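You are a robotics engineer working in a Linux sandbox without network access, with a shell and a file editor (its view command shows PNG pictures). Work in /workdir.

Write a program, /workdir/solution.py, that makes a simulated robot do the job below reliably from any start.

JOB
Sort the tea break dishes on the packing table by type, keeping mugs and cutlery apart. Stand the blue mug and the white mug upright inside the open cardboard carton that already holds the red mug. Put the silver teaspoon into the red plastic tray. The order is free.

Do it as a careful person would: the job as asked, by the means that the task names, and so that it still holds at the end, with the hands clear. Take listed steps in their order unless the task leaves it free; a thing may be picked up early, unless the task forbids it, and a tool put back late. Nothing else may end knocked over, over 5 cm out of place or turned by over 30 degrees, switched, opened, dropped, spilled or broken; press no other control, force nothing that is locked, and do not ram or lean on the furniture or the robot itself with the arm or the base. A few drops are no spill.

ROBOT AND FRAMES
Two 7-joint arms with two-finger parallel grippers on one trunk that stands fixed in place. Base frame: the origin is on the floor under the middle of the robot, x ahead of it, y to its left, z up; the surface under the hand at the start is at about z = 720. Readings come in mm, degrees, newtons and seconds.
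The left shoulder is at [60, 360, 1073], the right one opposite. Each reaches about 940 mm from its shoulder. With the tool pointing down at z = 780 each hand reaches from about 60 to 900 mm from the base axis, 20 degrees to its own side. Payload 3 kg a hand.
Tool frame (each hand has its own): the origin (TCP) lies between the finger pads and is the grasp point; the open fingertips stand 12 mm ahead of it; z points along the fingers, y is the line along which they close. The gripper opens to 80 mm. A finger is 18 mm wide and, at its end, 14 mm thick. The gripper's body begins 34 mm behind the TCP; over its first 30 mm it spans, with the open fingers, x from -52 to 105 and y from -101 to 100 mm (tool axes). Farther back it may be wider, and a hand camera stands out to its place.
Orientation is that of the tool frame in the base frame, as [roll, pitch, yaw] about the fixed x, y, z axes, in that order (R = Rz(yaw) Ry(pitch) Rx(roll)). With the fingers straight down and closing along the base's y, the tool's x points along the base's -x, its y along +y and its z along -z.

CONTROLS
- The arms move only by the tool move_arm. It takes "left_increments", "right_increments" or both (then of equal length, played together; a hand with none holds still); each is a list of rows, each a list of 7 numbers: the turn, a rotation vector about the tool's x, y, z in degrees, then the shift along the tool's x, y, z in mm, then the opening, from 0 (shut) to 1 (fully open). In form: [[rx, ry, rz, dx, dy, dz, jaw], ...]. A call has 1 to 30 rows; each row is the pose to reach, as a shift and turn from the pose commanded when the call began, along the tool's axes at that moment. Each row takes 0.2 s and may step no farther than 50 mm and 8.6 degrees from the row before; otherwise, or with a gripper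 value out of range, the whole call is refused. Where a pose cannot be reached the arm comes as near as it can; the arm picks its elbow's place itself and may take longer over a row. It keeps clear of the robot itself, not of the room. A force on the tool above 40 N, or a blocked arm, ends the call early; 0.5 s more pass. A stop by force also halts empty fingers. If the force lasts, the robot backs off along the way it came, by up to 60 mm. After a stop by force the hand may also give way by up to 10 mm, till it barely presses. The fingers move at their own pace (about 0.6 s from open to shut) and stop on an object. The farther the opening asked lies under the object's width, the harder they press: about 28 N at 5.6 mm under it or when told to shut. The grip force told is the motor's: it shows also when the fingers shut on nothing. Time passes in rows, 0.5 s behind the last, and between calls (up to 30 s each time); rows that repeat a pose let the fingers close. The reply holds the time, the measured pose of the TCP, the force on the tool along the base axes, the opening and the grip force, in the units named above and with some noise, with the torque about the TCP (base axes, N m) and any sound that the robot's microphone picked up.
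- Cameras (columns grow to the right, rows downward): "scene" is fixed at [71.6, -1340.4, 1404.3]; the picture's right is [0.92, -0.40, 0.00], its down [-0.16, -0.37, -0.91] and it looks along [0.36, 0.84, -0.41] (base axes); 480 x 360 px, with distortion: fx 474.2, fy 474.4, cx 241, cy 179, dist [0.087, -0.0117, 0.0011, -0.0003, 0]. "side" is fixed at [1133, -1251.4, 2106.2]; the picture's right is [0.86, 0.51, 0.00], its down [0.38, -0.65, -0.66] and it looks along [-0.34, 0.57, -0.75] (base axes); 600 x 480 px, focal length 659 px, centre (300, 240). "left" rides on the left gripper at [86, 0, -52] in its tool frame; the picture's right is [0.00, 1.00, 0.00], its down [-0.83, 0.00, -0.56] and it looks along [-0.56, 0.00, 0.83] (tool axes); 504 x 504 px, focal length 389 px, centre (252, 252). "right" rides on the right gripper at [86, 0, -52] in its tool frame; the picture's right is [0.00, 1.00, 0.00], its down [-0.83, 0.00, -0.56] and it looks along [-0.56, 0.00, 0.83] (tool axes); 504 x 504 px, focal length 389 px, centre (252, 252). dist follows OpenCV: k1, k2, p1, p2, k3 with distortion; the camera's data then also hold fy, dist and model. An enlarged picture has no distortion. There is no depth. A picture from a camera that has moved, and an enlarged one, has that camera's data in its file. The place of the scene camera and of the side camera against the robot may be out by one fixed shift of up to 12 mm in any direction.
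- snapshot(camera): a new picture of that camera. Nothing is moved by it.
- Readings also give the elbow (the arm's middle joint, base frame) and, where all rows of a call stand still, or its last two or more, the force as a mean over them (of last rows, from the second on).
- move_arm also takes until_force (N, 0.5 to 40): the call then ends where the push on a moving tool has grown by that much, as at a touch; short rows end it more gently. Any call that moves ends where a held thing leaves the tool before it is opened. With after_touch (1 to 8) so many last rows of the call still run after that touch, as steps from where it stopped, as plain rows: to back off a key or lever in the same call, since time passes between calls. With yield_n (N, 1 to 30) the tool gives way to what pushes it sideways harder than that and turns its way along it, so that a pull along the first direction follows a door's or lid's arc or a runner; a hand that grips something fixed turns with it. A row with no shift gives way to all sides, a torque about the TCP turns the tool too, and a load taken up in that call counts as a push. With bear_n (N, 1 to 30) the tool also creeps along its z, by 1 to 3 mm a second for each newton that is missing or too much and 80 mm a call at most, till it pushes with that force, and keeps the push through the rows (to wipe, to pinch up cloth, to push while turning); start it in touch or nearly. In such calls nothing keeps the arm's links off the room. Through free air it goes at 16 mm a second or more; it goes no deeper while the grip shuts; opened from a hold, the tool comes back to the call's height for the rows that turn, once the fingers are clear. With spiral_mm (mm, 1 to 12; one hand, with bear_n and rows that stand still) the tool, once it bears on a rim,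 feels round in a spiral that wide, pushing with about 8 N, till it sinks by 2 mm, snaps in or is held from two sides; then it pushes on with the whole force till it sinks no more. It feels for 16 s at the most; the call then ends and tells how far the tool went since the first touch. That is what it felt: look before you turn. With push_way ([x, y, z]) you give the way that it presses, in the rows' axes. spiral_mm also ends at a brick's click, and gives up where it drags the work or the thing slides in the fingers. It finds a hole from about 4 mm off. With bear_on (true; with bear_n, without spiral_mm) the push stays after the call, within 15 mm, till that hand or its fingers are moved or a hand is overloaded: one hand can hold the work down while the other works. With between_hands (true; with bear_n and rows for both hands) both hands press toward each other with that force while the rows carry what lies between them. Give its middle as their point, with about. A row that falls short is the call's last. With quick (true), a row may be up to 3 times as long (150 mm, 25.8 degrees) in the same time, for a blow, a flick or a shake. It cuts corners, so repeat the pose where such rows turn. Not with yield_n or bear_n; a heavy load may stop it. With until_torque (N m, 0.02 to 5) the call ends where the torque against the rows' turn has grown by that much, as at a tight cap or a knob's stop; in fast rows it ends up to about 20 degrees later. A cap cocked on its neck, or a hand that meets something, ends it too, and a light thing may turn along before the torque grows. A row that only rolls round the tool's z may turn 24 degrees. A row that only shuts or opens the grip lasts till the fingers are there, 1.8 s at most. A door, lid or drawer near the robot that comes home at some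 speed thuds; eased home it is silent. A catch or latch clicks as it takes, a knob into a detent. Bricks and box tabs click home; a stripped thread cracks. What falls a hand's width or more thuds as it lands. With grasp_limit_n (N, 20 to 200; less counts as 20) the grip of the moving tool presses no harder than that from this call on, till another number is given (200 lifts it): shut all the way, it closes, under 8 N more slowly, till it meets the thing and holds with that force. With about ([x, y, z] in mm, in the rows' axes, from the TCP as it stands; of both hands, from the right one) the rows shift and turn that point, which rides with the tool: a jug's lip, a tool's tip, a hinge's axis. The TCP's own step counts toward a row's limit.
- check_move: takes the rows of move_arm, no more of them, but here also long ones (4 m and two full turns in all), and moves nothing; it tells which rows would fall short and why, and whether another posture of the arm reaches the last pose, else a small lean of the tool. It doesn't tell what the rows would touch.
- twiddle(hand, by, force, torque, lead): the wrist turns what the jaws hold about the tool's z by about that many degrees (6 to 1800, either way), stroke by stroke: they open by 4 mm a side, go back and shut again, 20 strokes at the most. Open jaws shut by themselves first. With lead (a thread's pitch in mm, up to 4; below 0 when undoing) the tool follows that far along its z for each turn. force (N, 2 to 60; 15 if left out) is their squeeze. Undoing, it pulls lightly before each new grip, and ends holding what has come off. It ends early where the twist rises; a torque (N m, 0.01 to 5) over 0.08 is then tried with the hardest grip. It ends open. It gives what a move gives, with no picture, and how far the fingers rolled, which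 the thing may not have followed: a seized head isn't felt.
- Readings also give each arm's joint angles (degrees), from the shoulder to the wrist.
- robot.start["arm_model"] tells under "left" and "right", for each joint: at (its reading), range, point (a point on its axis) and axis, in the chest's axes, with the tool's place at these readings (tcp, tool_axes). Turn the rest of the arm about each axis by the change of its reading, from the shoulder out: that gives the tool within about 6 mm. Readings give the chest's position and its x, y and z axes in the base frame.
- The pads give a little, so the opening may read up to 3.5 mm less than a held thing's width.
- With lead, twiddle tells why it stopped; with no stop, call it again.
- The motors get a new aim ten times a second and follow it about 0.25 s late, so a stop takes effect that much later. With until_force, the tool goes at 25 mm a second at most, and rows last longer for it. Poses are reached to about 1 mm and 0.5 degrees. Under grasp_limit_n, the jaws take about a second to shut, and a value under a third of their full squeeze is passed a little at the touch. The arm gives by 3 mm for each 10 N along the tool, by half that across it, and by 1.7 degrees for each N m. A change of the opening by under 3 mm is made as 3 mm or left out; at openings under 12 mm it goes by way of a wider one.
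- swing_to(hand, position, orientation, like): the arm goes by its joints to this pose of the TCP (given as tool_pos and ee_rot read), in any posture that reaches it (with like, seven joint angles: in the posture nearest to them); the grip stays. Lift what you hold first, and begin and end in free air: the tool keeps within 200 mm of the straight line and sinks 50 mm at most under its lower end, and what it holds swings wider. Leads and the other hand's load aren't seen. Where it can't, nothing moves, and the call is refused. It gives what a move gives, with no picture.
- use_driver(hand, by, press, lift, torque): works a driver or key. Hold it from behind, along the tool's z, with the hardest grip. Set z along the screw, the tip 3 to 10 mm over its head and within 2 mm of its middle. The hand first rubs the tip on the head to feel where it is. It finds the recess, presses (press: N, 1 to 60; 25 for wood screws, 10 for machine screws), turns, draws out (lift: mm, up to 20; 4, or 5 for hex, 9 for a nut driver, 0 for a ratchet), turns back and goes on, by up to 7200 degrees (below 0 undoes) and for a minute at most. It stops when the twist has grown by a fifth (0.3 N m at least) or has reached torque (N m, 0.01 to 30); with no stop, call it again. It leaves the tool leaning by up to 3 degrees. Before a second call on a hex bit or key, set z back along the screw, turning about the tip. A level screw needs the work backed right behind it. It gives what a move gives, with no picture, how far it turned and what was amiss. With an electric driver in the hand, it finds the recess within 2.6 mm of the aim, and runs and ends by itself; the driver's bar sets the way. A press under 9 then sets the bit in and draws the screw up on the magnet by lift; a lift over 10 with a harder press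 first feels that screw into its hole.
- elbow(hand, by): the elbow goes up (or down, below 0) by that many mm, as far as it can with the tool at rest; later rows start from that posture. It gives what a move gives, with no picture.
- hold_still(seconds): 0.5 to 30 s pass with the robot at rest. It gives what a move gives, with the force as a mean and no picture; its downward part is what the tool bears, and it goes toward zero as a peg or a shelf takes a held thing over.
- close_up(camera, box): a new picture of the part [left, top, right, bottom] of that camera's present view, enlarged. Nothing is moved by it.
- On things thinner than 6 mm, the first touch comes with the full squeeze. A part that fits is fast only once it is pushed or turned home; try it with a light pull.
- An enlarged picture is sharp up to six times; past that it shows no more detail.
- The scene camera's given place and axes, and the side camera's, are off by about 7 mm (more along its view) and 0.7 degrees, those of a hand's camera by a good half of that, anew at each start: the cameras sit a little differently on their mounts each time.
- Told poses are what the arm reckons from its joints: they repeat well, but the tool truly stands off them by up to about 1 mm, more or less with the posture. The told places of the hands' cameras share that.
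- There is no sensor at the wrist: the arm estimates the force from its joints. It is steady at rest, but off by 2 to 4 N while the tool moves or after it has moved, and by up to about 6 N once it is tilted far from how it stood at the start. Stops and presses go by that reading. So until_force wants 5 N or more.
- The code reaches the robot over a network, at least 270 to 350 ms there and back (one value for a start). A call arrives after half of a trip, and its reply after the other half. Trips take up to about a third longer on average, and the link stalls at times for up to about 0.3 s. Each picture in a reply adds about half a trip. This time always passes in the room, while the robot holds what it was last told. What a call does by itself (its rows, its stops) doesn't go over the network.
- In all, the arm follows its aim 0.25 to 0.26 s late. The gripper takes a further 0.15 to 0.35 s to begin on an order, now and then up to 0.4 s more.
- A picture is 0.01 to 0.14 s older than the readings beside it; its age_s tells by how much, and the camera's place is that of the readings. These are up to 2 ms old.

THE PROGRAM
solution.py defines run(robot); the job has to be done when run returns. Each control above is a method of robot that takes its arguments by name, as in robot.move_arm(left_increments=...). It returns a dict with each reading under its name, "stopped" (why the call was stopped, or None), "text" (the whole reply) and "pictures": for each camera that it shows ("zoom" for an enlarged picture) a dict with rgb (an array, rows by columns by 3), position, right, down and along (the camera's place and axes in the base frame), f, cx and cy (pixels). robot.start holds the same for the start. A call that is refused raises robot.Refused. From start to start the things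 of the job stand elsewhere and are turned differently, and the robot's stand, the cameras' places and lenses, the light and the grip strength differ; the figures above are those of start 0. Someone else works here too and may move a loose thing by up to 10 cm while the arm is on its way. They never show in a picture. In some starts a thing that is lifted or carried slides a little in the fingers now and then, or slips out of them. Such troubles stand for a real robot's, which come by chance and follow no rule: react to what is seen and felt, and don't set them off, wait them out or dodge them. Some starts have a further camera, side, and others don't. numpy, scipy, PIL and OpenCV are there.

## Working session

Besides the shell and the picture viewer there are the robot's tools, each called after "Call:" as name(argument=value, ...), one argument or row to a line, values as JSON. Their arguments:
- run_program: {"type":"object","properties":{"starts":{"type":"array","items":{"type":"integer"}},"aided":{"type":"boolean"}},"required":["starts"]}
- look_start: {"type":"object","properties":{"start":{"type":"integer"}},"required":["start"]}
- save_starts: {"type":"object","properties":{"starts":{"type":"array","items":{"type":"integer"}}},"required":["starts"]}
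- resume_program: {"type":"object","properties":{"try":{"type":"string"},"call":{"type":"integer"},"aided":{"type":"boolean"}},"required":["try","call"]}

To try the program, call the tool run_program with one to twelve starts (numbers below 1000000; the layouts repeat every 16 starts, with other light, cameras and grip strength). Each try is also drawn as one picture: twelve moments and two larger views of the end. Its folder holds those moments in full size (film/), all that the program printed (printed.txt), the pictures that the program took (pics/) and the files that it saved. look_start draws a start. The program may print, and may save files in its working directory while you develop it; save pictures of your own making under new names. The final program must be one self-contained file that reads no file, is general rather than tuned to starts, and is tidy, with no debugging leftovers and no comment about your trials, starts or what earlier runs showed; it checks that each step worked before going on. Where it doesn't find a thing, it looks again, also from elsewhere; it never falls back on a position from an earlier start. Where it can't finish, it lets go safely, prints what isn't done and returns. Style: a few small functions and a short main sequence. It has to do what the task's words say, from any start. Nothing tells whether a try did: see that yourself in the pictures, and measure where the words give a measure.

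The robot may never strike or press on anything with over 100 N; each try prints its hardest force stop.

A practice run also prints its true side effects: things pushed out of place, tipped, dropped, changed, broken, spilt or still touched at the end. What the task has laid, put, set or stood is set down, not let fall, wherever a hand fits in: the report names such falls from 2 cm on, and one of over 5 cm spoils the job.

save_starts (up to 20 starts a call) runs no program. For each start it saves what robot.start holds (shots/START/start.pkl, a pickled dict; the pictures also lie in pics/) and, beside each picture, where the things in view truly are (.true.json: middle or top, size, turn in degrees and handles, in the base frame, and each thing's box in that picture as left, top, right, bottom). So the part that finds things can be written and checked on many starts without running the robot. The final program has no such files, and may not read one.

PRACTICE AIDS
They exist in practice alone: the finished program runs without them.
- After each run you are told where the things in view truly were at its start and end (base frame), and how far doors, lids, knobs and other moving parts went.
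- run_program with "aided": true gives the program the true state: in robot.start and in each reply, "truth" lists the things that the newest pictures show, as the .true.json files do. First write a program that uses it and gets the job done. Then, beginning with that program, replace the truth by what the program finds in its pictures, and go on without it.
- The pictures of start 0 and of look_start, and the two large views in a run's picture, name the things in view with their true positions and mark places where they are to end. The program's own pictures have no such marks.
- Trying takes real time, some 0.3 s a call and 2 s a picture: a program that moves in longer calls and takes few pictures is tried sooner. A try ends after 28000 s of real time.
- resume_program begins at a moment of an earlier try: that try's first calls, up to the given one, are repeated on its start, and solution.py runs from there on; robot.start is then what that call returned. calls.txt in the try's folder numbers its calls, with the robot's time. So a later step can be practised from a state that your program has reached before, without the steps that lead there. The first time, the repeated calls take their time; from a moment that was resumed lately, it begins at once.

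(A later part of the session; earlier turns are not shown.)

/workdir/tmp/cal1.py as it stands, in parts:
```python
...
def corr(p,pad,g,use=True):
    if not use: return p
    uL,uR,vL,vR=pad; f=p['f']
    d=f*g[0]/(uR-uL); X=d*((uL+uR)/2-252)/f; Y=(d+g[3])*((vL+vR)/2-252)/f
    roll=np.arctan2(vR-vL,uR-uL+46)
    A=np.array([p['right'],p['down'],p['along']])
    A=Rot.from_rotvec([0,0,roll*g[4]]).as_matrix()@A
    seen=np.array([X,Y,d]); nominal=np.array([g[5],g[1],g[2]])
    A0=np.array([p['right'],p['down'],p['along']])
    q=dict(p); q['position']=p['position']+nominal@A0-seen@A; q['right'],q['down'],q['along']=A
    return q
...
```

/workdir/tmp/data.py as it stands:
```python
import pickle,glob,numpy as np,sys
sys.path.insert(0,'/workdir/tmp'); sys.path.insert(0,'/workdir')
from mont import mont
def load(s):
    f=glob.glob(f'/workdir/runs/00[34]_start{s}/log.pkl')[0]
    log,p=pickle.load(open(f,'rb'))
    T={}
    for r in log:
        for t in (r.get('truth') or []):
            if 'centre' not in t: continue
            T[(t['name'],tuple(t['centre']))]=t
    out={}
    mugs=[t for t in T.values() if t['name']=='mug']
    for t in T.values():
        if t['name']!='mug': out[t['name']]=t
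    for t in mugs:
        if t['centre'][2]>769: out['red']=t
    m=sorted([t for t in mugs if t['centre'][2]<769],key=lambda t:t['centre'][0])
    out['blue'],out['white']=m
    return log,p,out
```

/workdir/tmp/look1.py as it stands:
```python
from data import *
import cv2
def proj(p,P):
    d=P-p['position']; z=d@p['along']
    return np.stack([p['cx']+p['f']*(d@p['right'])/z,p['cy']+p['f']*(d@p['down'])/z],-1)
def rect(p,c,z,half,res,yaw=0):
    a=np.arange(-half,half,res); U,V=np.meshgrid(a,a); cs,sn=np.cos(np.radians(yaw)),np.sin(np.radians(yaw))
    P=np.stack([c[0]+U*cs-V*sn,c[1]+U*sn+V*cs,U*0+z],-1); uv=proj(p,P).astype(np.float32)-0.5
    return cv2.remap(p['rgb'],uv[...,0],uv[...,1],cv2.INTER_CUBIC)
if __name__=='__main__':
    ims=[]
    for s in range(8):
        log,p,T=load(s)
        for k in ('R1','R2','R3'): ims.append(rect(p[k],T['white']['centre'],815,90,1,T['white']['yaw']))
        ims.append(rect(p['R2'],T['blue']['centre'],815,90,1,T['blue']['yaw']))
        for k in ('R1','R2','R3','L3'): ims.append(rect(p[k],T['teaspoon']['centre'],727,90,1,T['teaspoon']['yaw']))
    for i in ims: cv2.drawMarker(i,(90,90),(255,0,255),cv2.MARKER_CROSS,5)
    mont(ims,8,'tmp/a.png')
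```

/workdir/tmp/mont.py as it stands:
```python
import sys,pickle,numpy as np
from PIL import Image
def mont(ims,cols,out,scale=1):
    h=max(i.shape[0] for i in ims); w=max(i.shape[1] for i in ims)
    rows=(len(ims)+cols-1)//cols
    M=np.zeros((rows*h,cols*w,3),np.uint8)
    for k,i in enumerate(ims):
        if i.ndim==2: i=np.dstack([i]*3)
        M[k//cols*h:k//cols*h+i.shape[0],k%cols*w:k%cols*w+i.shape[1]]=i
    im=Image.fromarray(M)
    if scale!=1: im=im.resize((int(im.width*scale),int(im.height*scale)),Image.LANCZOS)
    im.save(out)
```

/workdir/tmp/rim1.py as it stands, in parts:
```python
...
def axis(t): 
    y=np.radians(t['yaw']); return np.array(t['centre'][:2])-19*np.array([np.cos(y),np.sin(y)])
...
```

View /workdir/tmp/a.png

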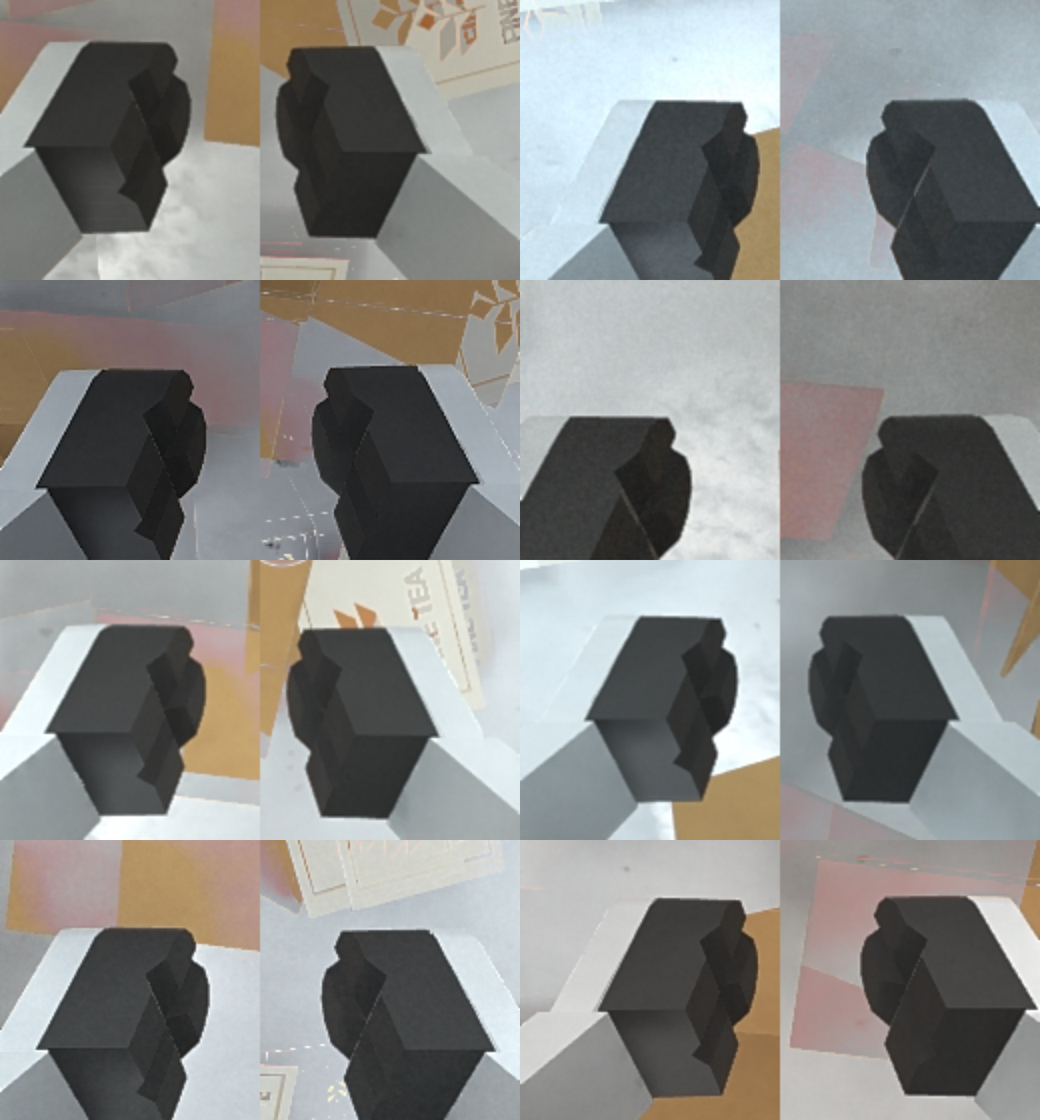

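```bash
cd /workdir; cat > src/head.py <<'E'
"""Stand the blue and the white mug in the carton that holds the red mug; lay the teaspoon in the red tray.

Lengths are in mm and angles in radians, in the robot's base frame. Poses are 4 x 4 matrices.
"""
from dataclasses import dataclass, replace
from itertools import product

import cv2
import numpy as np
from scipy import ndimage
from scipy.spatial.transform import Rotation

TABLE = 720.0
FLOOR = TABLE + 4                       # inside a carton or the tray
MUG_RADIUS, MUG_HEIGHT = 39.0, 95.0
TRAY_SIZE = (200.0, 240.0, 70.0)
CARTON_SIZE = (410.0, 300.0, 160.0)     # a first guess: each carton is measured
WORK_AREA = ((150, 900), (-850, 800))
HANDS = ("left", "right")


def frame(position=(0, 0, 0), yaw=0.0, pitch=0.0, roll=0.0):
    pose = np.eye(4)
    pose[:3, :3] = Rotation.from_euler("ZYX", [yaw, pitch, roll]).as_matrix()
    pose[:3, 3] = position
    return pose


def transform(pose, points):
    return np.asarray(points, float) @ pose[:3, :3].T + pose[:3, 3]


def heading(angle):
    return np.stack([np.cos(angle), np.sin(angle), np.zeros_like(angle)], -1)

E
cat > src/vision.py <<'E'

# ---------------------------------------------------------------- seeing

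COLOURS = {"brown": (32, 12, 0.33), "red": (0, 14, 0.45), "blue": (224, 25, 0.25)}  # hue, range, saturation
PAD_TIPS = np.array([0.0, 32.7, 102.2])  # the middle between the open fingertips, in the camera's axes


@dataclass
class Thing:
    """Something that lies at a place, with its handle or its long side towards yaw."""
    name: str
    place: np.ndarray
    yaw: float
    size: tuple = ()
    flaps: tuple = ()

    @property
    def pose(self):
        return frame(self.place, self.yaw)

    def contains(self, point, margin=0.0):
        local = transform(np.linalg.inv(self.pose), point)
        return bool(np.all(np.abs(local[:2]) < np.array(self.size[:2]) / 2 + margin))


def calibrate(pictures):
    """A hand camera's colour cast and mounting error, from pictures with its fingers open."""
    colours = np.concatenate([p["rgb"][::4, ::4].reshape(-1, 3) for p in pictures]) + 1.0
    grey = colours[(colours.min(1) > 0.7 * colours.max(1)) & (colours.max(1) < 250)]
    white = np.median(grey[grey.sum(1) > np.median(grey.sum(1))], 0)
    brightest = ndimage.gaussian_filter(np.max([p["rgb"].max(2) for p in pictures], 0).astype(float), 0.8)
    inner, tip = [], []
    for corner in (brightest[300:, :180], brightest[300:, :-181:-1]):
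        dark = corner < 0.6 * np.percentile(corner, 5) + 0.4 * np.median(corner[:25])
        labels, _ = ndimage.label(ndimage.binary_opening(dark, np.ones((5, 5))))
        pad = labels == 1 + np.argmax(np.bincount(labels.ravel(), minlength=2)[1:])
        inner.append(len(pad.T) - np.argmax(pad.any(0)[::-1]))
        tip.append(300 + np.median(np.argmax(pad, 0)[max(inner[-1] - 32, 0):inner[-1] - 14]))
    first, (left, right) = pictures[0], (inner[0], brightest.shape[1] - inner[1])
    tips = np.array([(left + right) / 2 - first["cx"], np.mean(tip) - first["cy"], first["f"]]) * 80 / (right - left)
    error = PAD_TIPS - tips
    return white, error if np.linalg.norm(error) < 15 else np.zeros(3)


class View:
    """A hand camera's picture with its colours and its place set right."""

    def __init__(self, picture, white, mount_error, fingers_open=True):
        self.axes = np.array([picture["right"], picture["down"], picture["along"]])
        self.position = picture["position"] + mount_error @ self.axes
        self.f, self.centre = picture["f"], np.array([picture["cx"], picture["cy"]]) - 0.5
        self.rgb = (picture["rgb"] / white).astype(np.float32)
        self.valid = np.ones(self.rgb.shape[:2], np.float32)
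        self.valid[335:] = 0
        self.valid[335:, 140:-140] = fingers_open
        hue, saturation, _ = cv2.split(cv2.cvtColor(cv2.GaussianBlur(self.rgb, (0, 0), 0.7), cv2.COLOR_RGB2HSV))
        self.masks = {name: ((np.abs((hue - middle + 180) % 360 - 180) < spread) & (saturation > least)).astype(np.float32)
                      for name, (middle, spread, least) in COLOURS.items()}

    def pixels(self, points):
        local = (points - self.position) @ self.axes.T
        return self.centre + self.f * local[..., :2] / np.maximum(local[..., 2:], 1)

    def sample(self, image, points):
        """The image's values at a 2-d array of points in the room, zero outside the picture."""
        return cv2.remap(image, self.pixels(points).astype(np.float32), None, cv2.INTER_LINEAR)

    def sees(self, points):
        return self.sample(self.valid, points) > 0.99

    def outline(self, faces, shrink=1):
        """The pixels that these convex sets of points cover."""
        canvas = np.zeros([n // shrink for n in self.valid.shape], np.uint8)
        for face in faces:
            corners = ((self.pixels(face) + 0.5) / shrink - 0.5).clip(-5000, 5000)
            cv2.fillConvexPoly(canvas, cv2.convexHull(np.round(corners * 16).astype(np.int32)), 1, shift=4)
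        return canvas.astype(np.float32)


def grid(area, z, step):
    x, y = np.meshgrid(np.arange(*area[0], step), np.arange(*area[1], step), indexing="ij")
    return np.dstack([x, y, np.full(x.shape, z)]).astype(float)


def around(place, reach):
    return [(c - reach, c + reach + 0.1) for c in place[:2]]


def peak(scores):
    return np.unravel_index(np.argmax(scores), scores.shape)


def colour_map(views, colour, points):
    """From 1 where every view shows the colour to -1 where none does; 0 where none sees the point."""
    seen = np.array([view.sees(points) for view in views])
    votes = np.array([2 * view.sample(view.masks[colour], points) - 1 for view in views])
    return ((votes * seen).sum(0) / np.maximum(seen.sum(0), 1)).astype(np.float32)


def box_corners(size):
    return np.array(list(product((-0.5, 0.5), (-0.5, 0.5), (0, 1)))) * size


def flap_frames(carton):
    """For each flap its hinge (x runs along the flap, y along the hinge) and the hinge's length."""
    length, width, height = carton.size
    for side, slope in enumerate(carton.flaps):
        out, hinge = (width, length) if side % 2 else (length, width)
        yield carton.pose @ frame(yaw=side * np.pi / 2) @ frame((out / 2, 0, height), pitch=-slope), hinge


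def faces(thing):
    """A tray or a carton as convex sets of points."""
    sheet = np.array(list(product((0, 0.5), (-0.5, 0.5), (0,))))
    return [transform(thing.pose, box_corners(thing.size))] + [
        transform(pose, sheet * (min(thing.size[:2]), hinge, 0)) for pose, hinge in flap_frames(thing)]


def fit_outline(build, values, steps, views, colour, shrink):
    """Adjust the values till the outline of build(values) matches the colour in all views."""
    def small(image):
        return cv2.resize(image, None, fx=1 / shrink, fy=1 / shrink, interpolation=cv2.INTER_AREA)

    def misfit(trial, blur):
        shape = faces(build(trial))
        return np.concatenate([cv2.GaussianBlur((view.outline(shape, shrink) - mask) * valid, (0, 0), blur).ravel()
                               for view, (mask, valid) in zip(views, targets)])

    targets = [(small(view.masks[colour]), small(view.valid)) for view in views]
    for blur in (3, 3, 3, 3, 2, 2, 2, 2, 1, 1, 1, 1):
        step = np.array(steps) * blur
        slopes = np.array([misfit(values + d, blur) - misfit(values - d, blur) for d in np.diag(step)]) / 2
        change = np.linalg.solve(slopes @ slopes.T + np.eye(len(step)), slopes @ misfit(values, blur))
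        values = values - step * change.clip(-3, 3)
    return build(values)


def best_match(evidence, points, thing):
    """Where and how turned the thing's plan covers most evidence: x, y, yaw and the share covered."""
    step, best = points[1, 0, 0] - points[0, 0, 0], (-np.inf,)
    for yaw in np.radians(np.arange(0, 180, 6)):
        plan = np.zeros((81, 81), np.float32)
        for face in faces(replace(thing, place=np.zeros(3), yaw=yaw)):
            cv2.fillConvexPoly(plan, cv2.convexHull(np.round(face[:, 1::-1] / step + 40).astype(np.int32)), 1)
        score = cv2.filter2D(evidence, -1, plan / plan.sum(), borderType=cv2.BORDER_CONSTANT)
        best = max(best, (score.max(), *points[peak(score)][:2], yaw))
    return np.array(best[1:]), best[0]


def find_cartons(views):
    def build(v):
        return Thing("carton", np.array([*v[:2], TABLE]), v[2], tuple(v[3:6]), tuple(v[6:]))

    points = grid(((100, 1500), (-1100, 1100)), TABLE + 190, 12)
    evidence, cartons = colour_map(views, "brown", points), []
    shape = np.r_[CARTON_SIZE, [0.6] * 4]
    while len(cartons) < 3:
        start, share = best_match(evidence, points, build(np.r_[0, 0, 0, shape]))
        if share < 0.12:
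            break
        steps = [4, 4, 0.015, 6, 6, 6] + [0.06] * 4
        cartons.append(fit_outline(build, np.r_[start, shape], steps, views, "brown", 3))
        evidence[np.linalg.norm(points[..., :2] - start[:2], axis=2) < 400] = -1
    return cartons


def find_tray(views, area=WORK_AREA):
    def build(v):
        return Thing("tray", np.array([*v[:2], TABLE]), v[2], TRAY_SIZE)

    points = grid(area, TABLE + TRAY_SIZE[2], 6)
    start, share = best_match(colour_map(views, "red", points), points, build(np.zeros(3)))
    return fit_outline(build, start, [3, 3, 0.02], views, "red", 2) if share > 0.4 else None

E
cat > tmp/t1.py <<'E'
from data import *
import time,cv2
exec(open('src/head.py').read()+open('src/vision.py').read())
def views_of(p):
    V=[]
    for h in 'LR':
        ps=[p[h+k] for k in '123']; w,e=calibrate(ps); V+=[View(q,w,e) for q in ps]
    return V
def draw(v,things):
    im=np.clip(v.rgb*170,0,255).astype(np.uint8).copy()
    for t in things:
        for f in faces(t):
            cv2.polylines(im,[cv2.convexHull(np.round(v.pixels(f)).astype(np.int32))],True,(0,255,255),1)
    return im
if __name__=='__main__':
  ims=[]
  for s in range(16):
    log,p,T=load(s); V=views_of(p); t=time.time()
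    C=find_cartons(V); tr=find_tray(V)
    w=np.array(T['wide carton']['centre'])
    print(s,round(time.time()-t,1),'tray',np.round(tr.place[:2]-T['reject tray']['centre'][:2],1),round((np.degrees(tr.yaw)-T['reject tray']['yaw']+90)%180-90,1),end=' ')
    for c in C: print('|',np.round(c.place[:2]-w[:2]).astype(int),round(np.degrees(c.yaw),1),np.round(c.size).astype(int),np.round(np.degrees(c.flaps)).astype(int),end='')
    print()
    if s in (0,11,14): ims+=[draw(V[i],C+[tr]) for i in (2,3,4)]
  mont(ims,3,'tmp/a.png',0.8)
E
python3 tmp/t1.py
```

```text
0 1.0 tray [-6.5  0.6] -0.1 | [1 3] 81.7 [404 285 180] [31 54 34 13]| [ 433 -678] 84.9 [386 301 136] [31 20 33 34]
1 0.9 tray [-3.6 -2.8] 0.3 | [ 1 -1] 82.1 [402 285 184] [33 54 36 12]| [ 444 -681] 85.1 [385 312 146] [30 20 29 34]
2 1.0 tray [ 3.5 -3.3] -0.6 | [0 0] 81.8 [399 283 183] [31 54 36 12]| [ 431 -676] 85.1 [386 280 146] [27 15 34 34]
3 1.0 tray [ 0.8 -0.1] 0.4 | [-3  0] 82.0 [401 284 182] [30 53 37 12]| [ 427 -676] 85.1 [384 290 155] [29 17 34 32]
4 0.9 tray [-1.2 -3.7] -0.2 | [-1 -2] 81.7 [398 281 186] [27 53 35 13]| [ 428 -683] 84.6 [387 288 153] [24 15 25 35]
5 1.1 tray [-6.1 -3.7] 0.1 | [-2  3] 82.0 [404 285 178] [30 54 37 14]| [ 428 -677] 85.2 [385 293 148] [27 18 14 29]
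6 1.1 tray [-0.4 -2.4] 0.1 | [ 0 -3] 82.0 [397 283 185] [37 54 36 13]| [ 444 -683] 84.6 [390 307 145] [32 19 30 34]
7 1.1 tray [ 4.5 -7.5] 0.1 | [ 0 -4] 82.0 [405 284 180] [33 54 38 14]| [ 426 -691] 85.5 [406 282 154] [29 15 34 34]
8 1.1 tray [ 6.2 -3.7] -0.0 | [  0 -10] 81.5 [394 281 189] [36 54 36 12]| [ 435 -683] 85.0 [384 297 154] [29 17 27 34]
9 1.1 tray [ 7.6 -3.3] 1.1 | [-1 -9] 81.9 [392 281 188] [31 53 35 12]| [ 443 -681] 85.4 [377 307 152] [29 20 30 34]
10 0.9 tray [-3.5 -4.8] 0.3 | [0 3] 82.0 [405 287 175] [32 54 38 14]| [ 427 -678] 85.0 [385 290 154] [28 17 34 32]
11 1.0 tray [ 8.2 -4.5] -0.5 | [4 3] 82.1 [404 286 177] [33 54 37 13]| [ 434 -679] 84.6 [385 288 149] [23 16 34 34]
12 1.0 tray [ 1.7 -4.2] -0.2 | [ 0 -2] 81.9 [402 284 181] [32 54 38 12]| [ 427 -698] 85.4 [422 284 156] [29 15 34 34]
13 1.0 tray [-1.7 -1.9] -0.0 | [0 1] 81.9 [404 282 184] [35 52 37 13]| [ 435 -680] 84.8 [381 303 150] [31 20 34 34]
14 1.0 tray [-1.1 -1.7] -0.2 | [-1 -2] 82.0 [403 283 181] [35 54 37 11]| [ 478 -679] -5.0 [385 383 156] [34 28 25 23]
15 1.0 tray [ 7.6 -2.7] -0.3 | [-1  1] 82.0 [400 282 185] [34 53 35 12]| [ 432 -677] 85.1 [386 292 159] [25 17 28 34]
```

View /workdir/tmp/a.png

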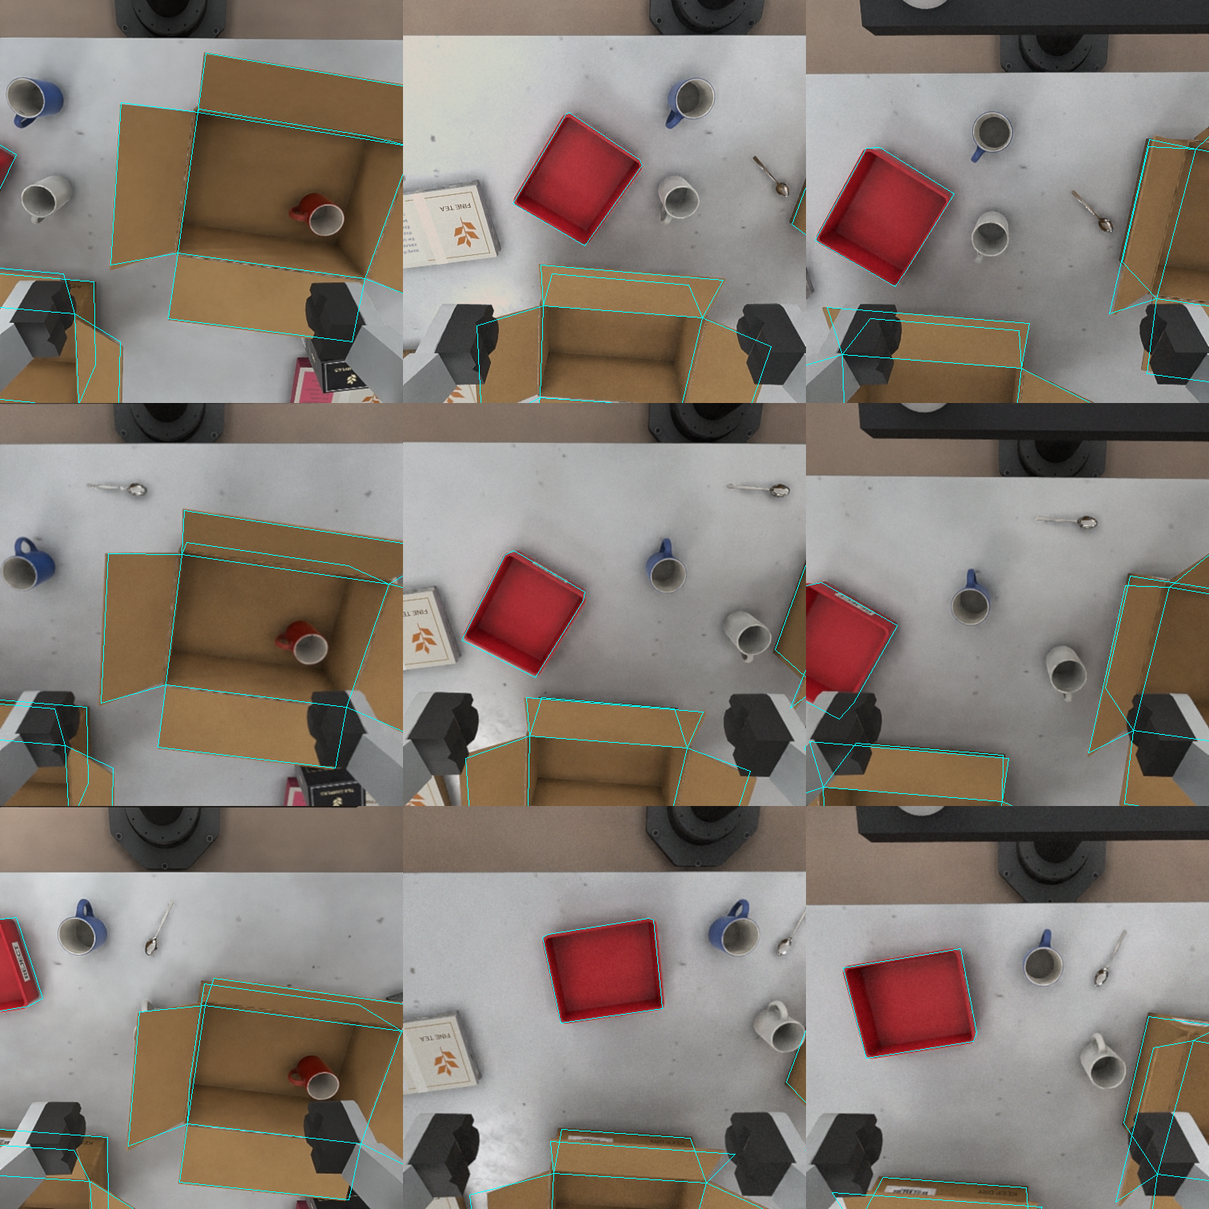

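```bash
cd /workdir; cat > tmp/t2.py <<'E'
from t1 import *
import t1
def outline(self, faces, shrink=1):
    canvas=np.zeros((1008,1008),np.uint8)
    for face in faces:
        c=((self.pixels(face)+0.5)*2-0.5).clip(-5000,5000)
        cv2.fillConvexPoly(canvas,cv2.convexHull(np.round(c*16).astype(np.int32)),255,shift=4)
    return cv2.resize(canvas,(504//shrink,)*2,interpolation=cv2.INTER_AREA).astype(np.float32)/255
View.outline=outline
t1.faces=lambda x:x
def tray(v):
    P=frame([*v[:2],720],v[2]); out=[]
    def ring(a,b,z,r): 
        return [[sx*(a/2-r)+r*sx*np.cos(t),sy*(b/2-r)+r*sy*np.sin(t),z] for sx in(-1,1) for sy in(-1,1) for t in np.linspace(0,np.pi/2,4)]
    tray.v=v
    return [transform(P,ring(v[3],v[4],70,v[7])+ring(v[3],v[4],65,v[7])),transform(P,ring(v[5],v[6],0,10)+ring(200,240,65,10))]
def carton(v):
    P=frame([*v[:2],720],v[2]); L,W,H=v[3:6]; out=[transform(P,box_corners((L,W,H)))]
    sheet=np.array(list(product((0,1),(-.5,.5),(0,))))
    for side in range(4):
        o,h=(W,L) if side%2 else (L,W)
        out.append(transform(P@frame(yaw=side*np.pi/2)@frame((o/2,0,H+2),pitch=-v[6+side]),sheet*(v[10+side%2],h-v[12+side%2],0)))
    carton.v=v
    return out
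for s in (0,3,6,7,10,13):
    log,p,T=load(s); V=views_of(p); t=T['reject tray']
    fit_outline(tray,np.r_[t['centre'][:2],np.radians(t['yaw']),210,250,200,240,12],[2,2,.02,3,3,3,3,3],V,'red',1)
    print(s,np.round(tray.v[:2]-t['centre'][:2],1),np.round(tray.v[3:],1),end=' ')
    t=T['wide carton']
    fit_outline(carton,np.r_[t['centre'][:2],np.radians(82),420,300,170,.78,1.05,.78,.16,148,148,8,8],[3,3,.01,4,4,4,.04,.04,.04,.04,4,4,4,4],V,'brown',2)
    v=carton.v; print(np.round(v[:2]-t['centre'][:2],1),np.round(v[3:6]),np.round(np.degrees(v[6:10])),np.round(v[10:]))
E
python3 tmp/t2.py
```

```text
0 [-8.6  2.8] [206.  245.9 196.9 224.7  16.4] [-1.8  3.9] [417. 300. 173.] [47. 61. 45. 10.] [150. 148.  21.  12.]
3 [0.2 2.2] [206.3 247.3 185.8 224.9  16.1] [-3.5  1.2] [411. 299. 172.] [43. 59. 42.  8.] [150. 150.  16.   6.]
6 [-1.6 -1.3] [206.2 246.1 201.5 221.8  15.6] [0.9 0.9] [418. 297. 168.] [44. 59. 44. 10.] [150. 151.  13.  13.]
7 [ 1.2 -3.7] [207.1 247.6 190.7 222.6  16.1] [ 0.1 -2. ] [419. 297. 169.] [44. 59. 43. 10.] [148. 151.  14.  13.]
10 [-1.9  1.1] [207.2 246.  193.3 227.8  14.9] [-0.7  3.8] [416. 297. 168.] [43. 59. 43. 10.] [149. 151.  14.  10.]
13 [-1.6  1.5] [206.3 246.2 195.5 215.   15.1] [-0.3  2.1] [414. 295. 169.] [44. 59. 42.  8.] [150. 154.  11.  10.]
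```

```bash
cd /workdir; python3 - <<'E'
s=open('src/head.py').read()
s=s.replace("TRAY_SIZE = (200.0, 240.0, 70.0)","TRAY_SIZE = (206.0, 246.0, 70.0)")
open('src/head.py','w').write(s)
s=open('src/vision.py').read()
old=s[s.index("    def outline(self"):s.index("def grid(")]
s=s.replace(old,'''    def outline(self, faces):
        """The pixels that these convex sets of points cover."""
        canvas = np.zeros_like(self.valid)
        for face in faces:
            corners = np.round(self.pixels(face).clip(-5000, 5000) * 16).astype(np.int32)
            cv2.fillConvexPoly(canvas, cv2.convexHull(corners), 1, shift=4)
        return canvas


''')
old=s[s.index("def faces("):s.index("def fit_outline")]
s=s.replace(old,'''def faces(thing):
    """A mug, a tray or a carton as convex sets of points."""
    if thing.name == "carton":
        sheet = np.array(list(product((0, 0.5), (-0.5, 0.5), (0,))))
        return [transform(thing.pose, box_corners(thing.size))] + [
            transform(pose, sheet * (min(thing.size[:2]), hinge - 12, 0)) for pose, hinge in flap_frames(thing)]
    if thing.name == "tray":
        lip = box_corners(np.subtract(thing.size, (30, 30, 0)))[1::2, None] + 15 * CIRCLE
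        return [transform(thing.pose, np.concatenate([*lip, *lip * (0.95, 0.95, 0)]))]
    body = np.concatenate([MUG_RADIUS * CIRCLE + (0, 0, z) for z in (0, MUG_HEIGHT)])
    return [transform(thing.pose, body), transform(thing.pose, box_corners((40, 14, 66)) + (58, 0, 22))]


''')
s=s.replace("view.outline(shape, shrink) - mask","small(view.outline(shape)) - mask")
s=s.replace("PAD_TIPS =","CIRCLE = heading(np.radians(np.arange(0, 360, 15)))\nPAD_TIPS =")
s+='''
def rim_scores(view, points):
    """For each point, how clearly it is the middle of a mug's bright rim (0 to 1)."""
    step = points[1, 0, 0] - points[0, 0, 0]
    light = np.log(view.sample(view.rgb, points).mean(2) + 0.05)
    slopes = np.array([ndimage.gaussian_filter(light, 1.2 / step, order=o) / step for o in ((1, 0), (0, 1))])
    slopes *= ndimage.binary_erosion(view.sees(points), iterations=3) / (np.hypot(*slopes) + 0.01)
    offsets = np.mgrid[-30:31, -30:31] * step
    radius = np.hypot(*offsets) + 1e-6
    ring = np.exp(-(radius - MUG_RADIUS + 5) ** 2 / 2) - np.exp(-(radius - MUG_RADIUS) ** 2 / 2)
    kernels = offsets / radius * ring / np.abs(ring).sum()
    return sum(cv2.filter2D(s, -1, k, borderType=cv2.BORDER_CONSTANT) for s, k in zip(slopes, kernels))


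def mug_colour(views, places):
    """The colour of the mug's wall where it faces the cameras."""
    votes = dict.fromkeys(("blue", "red", "white"), 0.0)
    for view, place in zip(views, places):
        wall = place + MUG_RADIUS * CIRCLE[:, None] + np.outer(np.arange(25, 85, 10), (0, 0, 1))
        facing = (CIRCLE @ (view.position - place) - MUG_RADIUS).clip(0)[:, None] * view.sees(wall)
        share = {name: (view.sample(mask, wall) * facing).sum() for name, mask in view.masks.items()}
        share["white"] = (facing.sum() - sum(share.values())) / 3
        votes = {name: votes[name] + share[name] for name in votes}
    return max(votes, key=votes.get)


def handle_yaw(views, places, colour):
    """The direction in which the arch of a handle stands out from what lies beside it."""
    angles, arch = np.radians(np.arange(0, 360, 3)), np.radians(np.arange(20, 80, 5))
    middle = heading(angles)[:, None] * (39 + 33 * np.cos(arch))[:, None] + np.outer(57 + 30 * np.sin(arch), (0, 0, 1))
    aside, score = 10 * heading(angles + np.pi / 2)[:, None], 0
    for view, place in zip(views, places):
        image = np.log(view.rgb.mean(2) + 0.05) if colour == "white" else view.masks[colour]
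        on, left, right = (view.sample(image, place + middle + k * aside) for k in (0, 1, -1))
        score += ((on - np.maximum(left, right)).clip(-0.05, 0.15) * view.sees(place + middle)).mean(1)
    return angles[np.argmax(ndimage.gaussian_filter1d(score, 1, mode="wrap"))]


def find_mugs(views, area=WORK_AREA):
    """The upright mugs in the area, by colour."""
    points = grid(area, TABLE + MUG_HEIGHT, 1.5)
    scores, mugs = np.array([rim_scores(view, points) for view in views]), {}
    while scores.max() > 0.33:
        distance = np.linalg.norm(points - points[peak(scores)[1:]], axis=2)
        near = [(view, score * (distance < 15)) for view, score in zip(views, scores)]
        near = [(view, score) for view, score in near if score.max() > 0.3]
        seeing, places = zip(*[(view, points[peak(score)] - (0, 0, MUG_HEIGHT)) for view, score in near])
        colour = mug_colour(seeing, places)
        mugs.setdefault(colour, Thing(colour, np.mean(places, 0), handle_yaw(seeing, places, colour)))
        scores[:, distance < 60] = 0
    return mugs


def detail_map(views, points, hiding):
    """How much fine detail the views show at each point (0 to 1), and whether any has a free sight of it."""
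    step, total, count = points[1, 0, 0] - points[0, 0, 0], 0, 0
    for view in views:
        image = view.sample(view.rgb, points)
        smooth = cv2.GaussianBlur(image, (0, 0), 3.5 / step)
        detail = np.abs(cv2.GaussianBlur(image, (0, 0), 1 / step) - smooth).max(2) / (smooth.max(2) + 0.05)
        detail = cv2.GaussianBlur(detail, (0, 0), 1.5 / step)
        free = view.sample(view.valid * (1 - view.outline(hiding)), points) > 0.99
        free = ndimage.binary_erosion(free, iterations=int(7 / step))
        total, count = total + free * detail / (detail + 0.03), count + free
    return (total / np.maximum(count, 1)).astype(np.float32), count > 0


def spoon_parts(yaw, step):
    """Masks of a teaspoon's bowl and handle and of the bare strips beside them."""
    x, y = np.mgrid[-int(90 / step):int(90 / step) + 1, -int(90 / step):int(90 / step) + 1] * step
    along, across = -x * np.cos(yaw) - y * np.sin(yaw), y * np.cos(yaw) - x * np.sin(yaw)
    bowl, shaft = np.hypot((along - 47) / 23, across / 14), (along > -70) & (along < 20)
    beside = np.hypot((along - 47) / 37, across / 28)
    return [bowl < 1, (np.abs(beside - 1) < 0.1) & (np.abs(across) > 12 * (along < 47)),
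            shaft & (np.abs(across) < 5), shaft & (np.abs(np.abs(across) - 20) < 4)]


def find_spoon(views, hiding, area=WORK_AREA, step=3.0, yaws=np.radians(np.arange(0, 360, 6))):
    """The teaspoon, its yaw pointing to the handle's end: a glinting bowl and a thin bar on plain ground."""
    points, best = grid(area, TABLE + 7, step), (-np.inf,)
    detail, seen = detail_map(views, points, hiding)
    detail[~seen] = 0.3
    for yaw in yaws:
        bowl, by_bowl, shaft, by_shaft = (cv2.filter2D(detail, -1, part / np.float32(part.sum()))
                                          for part in spoon_parts(yaw, step))
        score = np.sqrt((bowl - by_bowl).clip(0) * (shaft - by_shaft).clip(0)) * seen
        best = max(best, (score.max(), *points[peak(score)][:2], yaw))
    find_spoon.last = best[0]
    return Thing("spoon", np.array([*best[1:3], TABLE]), best[3]) if best[0] > 0.1 else None

'''
open('src/vision.py','w').write(s)
E
cat > tmp/t3.py <<'E'
from t1 import *
from rim1 import axis
wrap=lambda a:(a+180)%360-180
ims=[]
for s in range(16):
    log,p,T=load(s); V=views_of(p); t=time.time()
    C=find_cartons(V); tr=find_tray(V); t1=time.time(); M=find_mugs(V); t2=time.time()
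    hid=[f for x in C+[tr]+list(M.values()) for f in faces(x)]
    sp=find_spoon(V,hid); t3=time.time(); sc=find_spoon.last
    sp2=find_spoon(V,hid+[transform(sp.pose,box_corners((160,45,10)))]); 
    w=np.array(T['wide carton']['centre']); c=C[0]
    print(s,np.round([t1-t,t2-t1,t3-t2]),'tray',np.round(tr.place[:2]-T['reject tray']['centre'][:2]),np.round(c.size),np.round(np.degrees(c.flaps)),end=' ')
    for k,m in M.items():
        if k in T: print(k[0],np.round(m.place[:2]-axis(T[k])),round(wrap(np.degrees(m.yaw)-T[k]['yaw'])),end=' ')
        else: print(k[0],end=' ')
    print('sp',np.round(sp.place[:2]-T['teaspoon']['centre'][:2]),round(wrap(np.degrees(sp.yaw)-T['teaspoon']['yaw']+180)),round(sc,2),round(find_spoon.last,2))
    if s in (0,8): 
        d,seen=detail_map(V,grid(WORK_AREA,727,3.0),hid); ims.append((d*255).astype(np.uint8))
mont(ims,2,'tmp/a.png')
E
python3 tmp/t3.py
```

```text
0 [1. 1. 1.] tray [-8.  2.] [415. 293. 177.] [43. 58. 43. 12.] r [4. 4.] 0 w [-6.  1.] 0 b [-5.  2.] 0 sp [-10.   2.] 3 0.49 0.45
1 [1. 1. 1.] tray [-3. -1.] [417. 296. 174.] [28. 58. 43. 12.] r [3. 2.] 0 b [-1. -0.] 0 w [ 1. -1.] 0 sp [ 1. -2.] 0 0.49 0.43
2 [1. 1. 1.] tray [3. 0.] [412. 293. 177.] [43. 58. 41. 12.] r b [2. 1.] 1 w [1. 1.] 0 sp [-1.  2.] 4 0.51 0.47
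3 [1. 1. 1.] tray [0. 1.] [414. 294. 175.] [43. 57. 42. 11.] r [-2.  0.] -3 b [-3. -1.] 1 w [-0.  0.] -2 sp [-4. -2.] -2 0.55 0.44
4 [2. 1. 1.] tray [-2. -2.] [415. 294. 174.] [42. 57. 42. 11.] r [2. 1.] -3 w [-2. -2.] 0 b [ 0. -0.] -1 sp [ 0. -2.] 0 0.46 0.37
5 [1. 1. 1.] tray [-5. -2.] [418. 296. 170.] [42. 58. 42. 12.] r b [-6.  0.] 0 w [-6.  1.] 1 sp [-7.  1.] 2 0.48 0.42
6 [1. 1. 1.] tray [-1. -2.] [416. 295. 174.] [33. 58. 43. 12.] r [4. 2.] 0 b [ 1. -1.] -1 w [ 1. -2.] 0 sp [ 2. -2.] 0 0.54 0.46
7 [1. 1. 1.] tray [ 2. -5.] [417. 295. 172.] [43. 58. 43. 12.] r [ 3. -3.] 0 b [-1. -4.] 0 w [-1. -5.] 0 sp [-3. -6.] 0 0.48 0.46
8 [1. 1. 1.] tray [ 3. -3.] [412. 294. 178.] [34. 58. 42. 11.] r [ 6. -6.] 0 b [-1. -4.] -2 w [ 0. -6.] -1 sp [ 2. -7.] 0 0.5 0.47
9 [1. 1. 1.] tray [ 6. -2.] [410. 293. 177.] [36. 57. 42. 10.] r [ 1. -4.] -3 b [ 0. -4.] -1 w [-0. -6.] 0 sp [ 1. -7.] 0 0.45 0.41
10 [1. 1. 1.] tray [-2. -1.] [416. 296. 172.] [43. 58. 42. 12.] r [2. 4.] 0 b [-1.  1.] 0 w [-2.  2.] 3 sp [0. 3.] 4 0.46 0.45
11 [1. 1. 1.] tray [ 5. -1.] [416. 295. 172.] [44. 58. 42. 12.] r b [1. 2.] -1 w [4. 2.] 0 sp [3. 5.] 5 0.44 0.39
12 [1. 1. 1.] tray [ 1. -2.] [414. 294. 174.] [43. 58. 42. 11.] r w [1. 1.] 1 sp [ 3. -1.] -3 0.53 0.45
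13 [1. 1. 1.] tray [-1.  1.] [416. 295. 173.] [43. 57. 42. 11.] r [0. 0.] -3 b [0. 0.] 0 w [ 2. -0.] -1 sp [313. 958.] 99 0.57 0.48
14 [1. 1. 1.] tray [-2. -1.] [416. 296. 170.] [43. 58. 41. 11.] r [ 2. -3.] 0 b [-3. -1.] 0 w [-6.  0.] 0 sp [-123.  667.] 117 0.44 0.43
15 [1. 1. 1.] tray [ 5. -0.] [415. 293. 176.] [25. 58. 42. 11.] r [2. 4.] 0 b [ 1. -1.] 0 w [ 2. -2.] -1 sp [-116. -614.] 101 0.44 0.44
```

View /workdir/tmp/a.png

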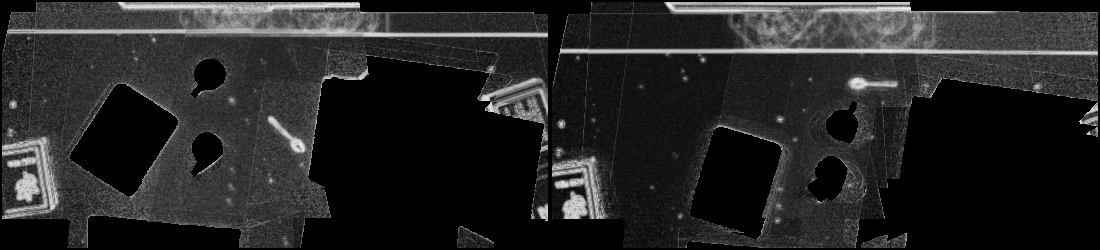

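```bash
cd /workdir; cat > tmp/t4.py <<'E'
from t1 import *
from rim1 import axis
log,p,T=load(12); V=views_of(p)
mont([draw(v,[]) for v in V[2:]],4,'tmp/a.png',0.7)
for v in V[2:]:
    for k in ('blue','white'):
        pl=np.r_[axis(T[k]),720]; print(k,mug_colour([v],[pl]),rim_scores(v,grid(around(pl,60),815,1.5)).max(),end=' ')
    print()
E
python3 tmp/t4.py
```

```text
blue blue 0.28107140451654644 white white 0.044232162334220254 
blue white 0.607188756133239 white white 0.5560531545497702 
blue blue 0.5472038091216376 white white 0.5493591528923948 
blue blue 0.5884238213581121 white white 0.6833038343619964 
```

View /workdir/tmp/a.png

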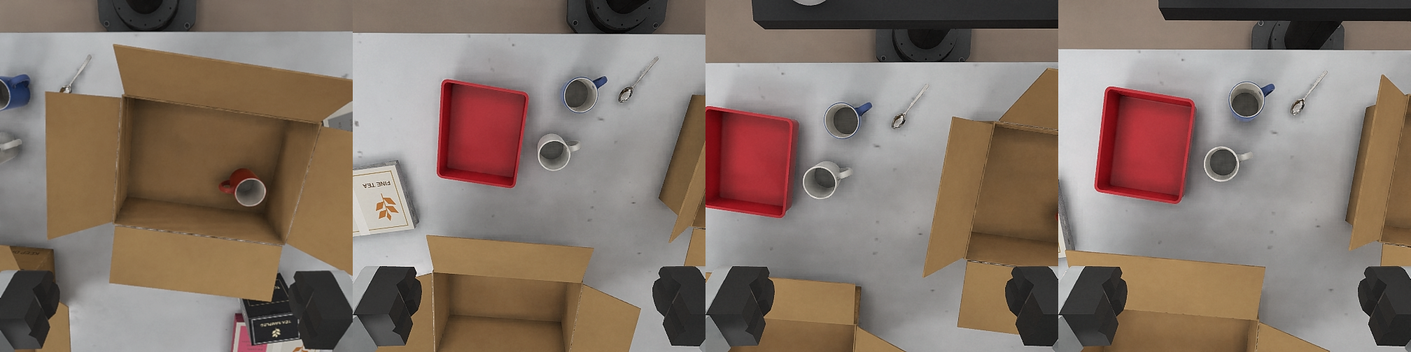

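```bash
cd /workdir; python3 - <<'E'
s=open('src/vision.py').read()
old=s[s.index("def mug_colour"):s.index("def find_mugs")]
s=s.replace(old,'''def wall_share(view, place, colour):
    """How much of the mug's wall that faces the camera has this colour."""
    wall = place + MUG_RADIUS * CIRCLE[:, None] + np.outer(np.arange(25, 85, 10), (0, 0, 1))
    facing = (CIRCLE @ (view.position - place) - MUG_RADIUS).clip(0)[:, None] * view.sees(wall)
    return (view.sample(view.masks[colour], wall) * facing).sum() / (facing.sum() + 1)


def handle_scores(view, place, colour):
    """For every third degree, how clearly the arch of a handle stands out from what lies beside it."""
    angles, arch = np.radians(np.arange(0, 360, 3)), np.radians(np.arange(20, 80, 5))
    middle = heading(angles)[:, None] * (39 + 33 * np.cos(arch))[:, None] + np.outer(57 + 30 * np.sin(arch), (0, 0, 1))
    aside = 10 * heading(angles + np.pi / 2)[:, None]
    image = 7 * np.log(view.rgb.mean(2) + 0.05) if colour == "white" else view.masks[colour]
    on, left, right = (view.sample(image, place + middle + k * aside) for k in (0, 1, -1))
    score = ((on - np.maximum(left, right)).clip(-0.3, 1) * view.sees(place + middle)).mean(1)
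    return ndimage.gaussian_filter1d(score, 1, mode="wrap")


def describe_mug(sightings):
    """The mug that these pairs of a view and a place show."""
    handles = {c: np.mean([handle_scores(*s, c) for s in sightings], 0) for c in ("blue", "red", "white")}
    evidence = {c: handles[c].max() + np.mean([wall_share(*s, c) for s in sightings]) for c in ("blue", "red")}
    colour = max(evidence, key=evidence.get) if max(evidence.values()) > 0.4 else "white"
    describe_mug.last = evidence
    return Thing(colour, np.mean([place for _, place in sightings], 0), np.radians(3.0 * np.argmax(handles[colour])))


''')
old=s[s.index("        near = [(view, score * (dist"):s.index("        scores[:, distance < 60]")]
s=s.replace(old,'''        mug = describe_mug([(view, points[peak(score)] - (0, 0, MUG_HEIGHT))
                            for view, score in zip(views, scores * (distance < 15)) if score.max() > 0.3])
        mug.ev = describe_mug.last
        mugs.setdefault(mug.name, mug)
''')
old=s[s.index("def spoon_parts"):]
s=s.replace(old,'''def spoon_parts(yaw, step):
    """Masks of the parts of a teaspoon, and of the patches of bare ground round it."""
    x, y = np.mgrid[-int(100 / step):int(100 / step) + 1, -int(100 / step):int(100 / step) + 1] * step
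    along, across = -x * np.cos(yaw) - y * np.sin(yaw), y * np.cos(yaw) - x * np.sin(yaw)
    bowl, shaft = np.hypot((along - 47) / 23, across / 14) < 1, (along > -70) & (along < 20)
    by_bowl = (np.abs(np.hypot((along - 47) / 38, across / 29) - 1) < 0.1) & (along > 25)
    by_shaft, on_shaft = shaft & (np.abs(np.abs(across) - 20) < 4), shaft & (np.abs(across) < 5)
    spoon = [bowl & (across > 4), bowl & (across < -4), on_shaft & (along > -25), on_shaft & (along < -25)]
    ground = [by_bowl & (across > 12), by_bowl & (across < -12), by_bowl & (np.abs(across) < 12),
              by_shaft & (across > 0), by_shaft & (across < 0), np.hypot(along + 89, across) < 8]
    return spoon, ground


def find_spoon(views, hiding, area=WORK_AREA, step=3.0, yaws=np.radians(np.arange(0, 360, 6))):
    """The teaspoon, its yaw pointing to the handle's end: a glinting bowl and a thin bar on plain ground."""
    points, best = grid(area, TABLE + 7, step), (-np.inf,)
    detail, seen = detail_map(views, points, hiding)
    detail[~seen] = 0.3
    for yaw in yaws:
        spoon, ground = (np.array([cv2.filter2D(detail, -1, part / np.float32(part.sum())) for part in parts])
                         for parts in spoon_parts(yaw, step))
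        score = (spoon.min(0) + spoon.mean(0) - ground.max(0) - ground.mean(0)) / 2
        best = max(best, (score.max(), *points[peak(score)][:2], yaw))
    find_spoon.last = best[0]
    return Thing("spoon", np.array([*best[1:3], TABLE]), best[3]) if best[0] > 0.1 else None

''')
open('src/vision.py','w').write(s)
s=open('tmp/t3.py').read()
s=s.replace("print(s,np.round([t1-t,t2-t1,t3-t2]),'tray',np.round(tr.place[:2]-T['reject tray']['centre'][:2]),np.round(c.size),np.round(np.degrees(c.flaps)),end=' ')","print(s,round(t3-t2,1),end=' ')")
s=s.replace("else: print(k[0],end=' ')","else: print(k[0],end=' ')\n        print('ev',np.round(list(m.ev.values()),1),end=' ')").replace("round(sc,2),round(find_spoon.last,2))","round(sc,2),round(find_spoon.last,2),sp2 and sp2.place[:2])")
open('tmp/t3.py','w').write(s)
E
python3 tmp/t3.py
```

```text
0 2.9 r [4. 4.] 0 ev [0.  0.8] w [-6.  1.] 0 ev [0. 0.] b [-5.  2.] 0 ev [0.9 0. ] sp [-10.   2.] -3 0.46 0.25 [ 777. -760.]
1 3.1 r [3. 2.] 0 ev [0.  0.8] b [-1. -0.] 0 ev [1. 0.] w [ 1. -1.] 0 ev [0. 0.] sp [ 1. -8.] 0 0.43 0.22 [249. 122.]
2 2.9 r ev [0. 1.] b [2. 1.] 1 ev [1.1 0. ] w [1. 1.] 0 ev [0. 0.] sp [-1.  2.] -2 0.47 0.24 [ 249. -190.]
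3 2.9 r [-2.  0.] -3 ev [0.  0.5] b [-3. -1.] 1 ev [0.9 0. ] w [-0.  0.] -2 ev [0. 0.] sp [-4. -2.] -2 0.53 0.32 [750. 665.]
4 2.9 r [2. 1.] -3 ev [0.  0.8] w [-2. -2.] 0 ev [0. 0.] b [ 0. -0.] -1 ev [1. 0.] sp [ 0. -5.] 0 0.42 0.2 [ 696. -826.]
5 2.9 r ev [0.  0.6] b [-6.  0.] 0 ev [1.4 0. ] w [-6.  1.] 1 ev [0. 0.] sp [-7.  4.] 2 0.45 0.23 [ 588. -811.]
6 3.0 r [4. 2.] 0 ev [0. 1.] b [ 1. -1.] -1 ev [1.1 0. ] w [ 1. -2.] 0 ev [0. 0.] sp [2. 4.] 0 0.44 0.22 [297. 185.]
7 2.9 r [ 3. -3.] 0 ev [0.  0.8] b [-1. -4.] 0 ev [0.9 0. ] w [-1. -5.] 0 ev [0. 0.] sp [ 3. -3.] 0 0.45 0.25 [558. 716.]
8 3.0 r [ 6. -6.] 0 ev [0. 1.] b [-1. -4.] -2 ev [1. 0.] w [ 0. -6.] -1 ev [0. 0.] sp [  2. -10.] 0 0.49 0.28 [ 693. -772.]
9 3.0 r [ 1. -4.] 0 ev [0.  0.9] b [ 0. -4.] -1 ev [1.1 0. ] w [-0. -6.] 0 ev [0. 0.] sp [  1. -13.] 0 0.43 0.22 [ 180. -433.]
10 2.9 r [2. 4.] 0 ev [0.  0.6] b [-1.  1.] 0 ev [0.8 0. ] w [-2.  2.] 3 ev [0. 0.] sp [6. 9.] 4 0.41 0.37 [744. 662.]
11 2.9 r ev [0. 1.] b [1. 2.] -1 ev [1. 0.] w [4. 2.] 0 ev [0. 0.] sp [ 6. 11.] -1 0.4 0.19 [ 177. -424.]
12 3.0 r ev [0.  0.8] w [1. 1.] 1 ev [0. 0.] b [1. 1.] 0 ev [0.7 0. ] sp [ 6. -4.] -3 0.49 0.24 [591. 683.]
13 3.2 r [0. 0.] 0 ev [0.  0.4] b [0. 0.] 0 ev [0.8 0. ] w [ 2. -0.] -1 ev [0. 0.] sp [310. 958.] -81 0.43 0.43 [ 432. -265.]
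14 3.1 r [ 2. -3.] 0 ev [0.  1.3] b [-3. -1.] 0 ev [1. 0.] w [-6.  0.] 0 ev [0. 0.] sp [ 6. -5.] 3 0.38 0.29 [645. 641.]
15 3.0 r [2. 4.] 0 ev [0.  0.9] b [ 1. -1.] 0 ev [1.1 0. ] w [ 2. -2.] -1 ev [0. 0.] sp [ 4. -2.] -1 0.4 0.22 [ 249. -196.]
```

```bash
cd /workdir; cat > tmp/t4.py <<'E'
from t1 import *
ims=[]
for s,c in ((13,(741,689)),(10,(744,662)),(14,(645,641)),(8,(693,-772))):
    log,p,T=load(s); V=views_of(p)
    C=find_cartons(V); tr=find_tray(V); M=find_mugs(V)
    hid=[f for x in C+[tr]+list(M.values()) for f in faces(x)]
    P=grid(around(c,150),727,1.5)
    for v in (V[:3] if c[1]>0 else V[3:]): ims.append(np.clip(v.sample(v.rgb,P)*170,0,255).astype(np.uint8))
    d,seen=detail_map(V,P,hid); d[~seen]=.3; ims.append((d*255).astype(np.uint8))
mont(ims,8,'tmp/a.png',0.9)
E
python3 tmp/t4.py
```

```text
(no output)
```

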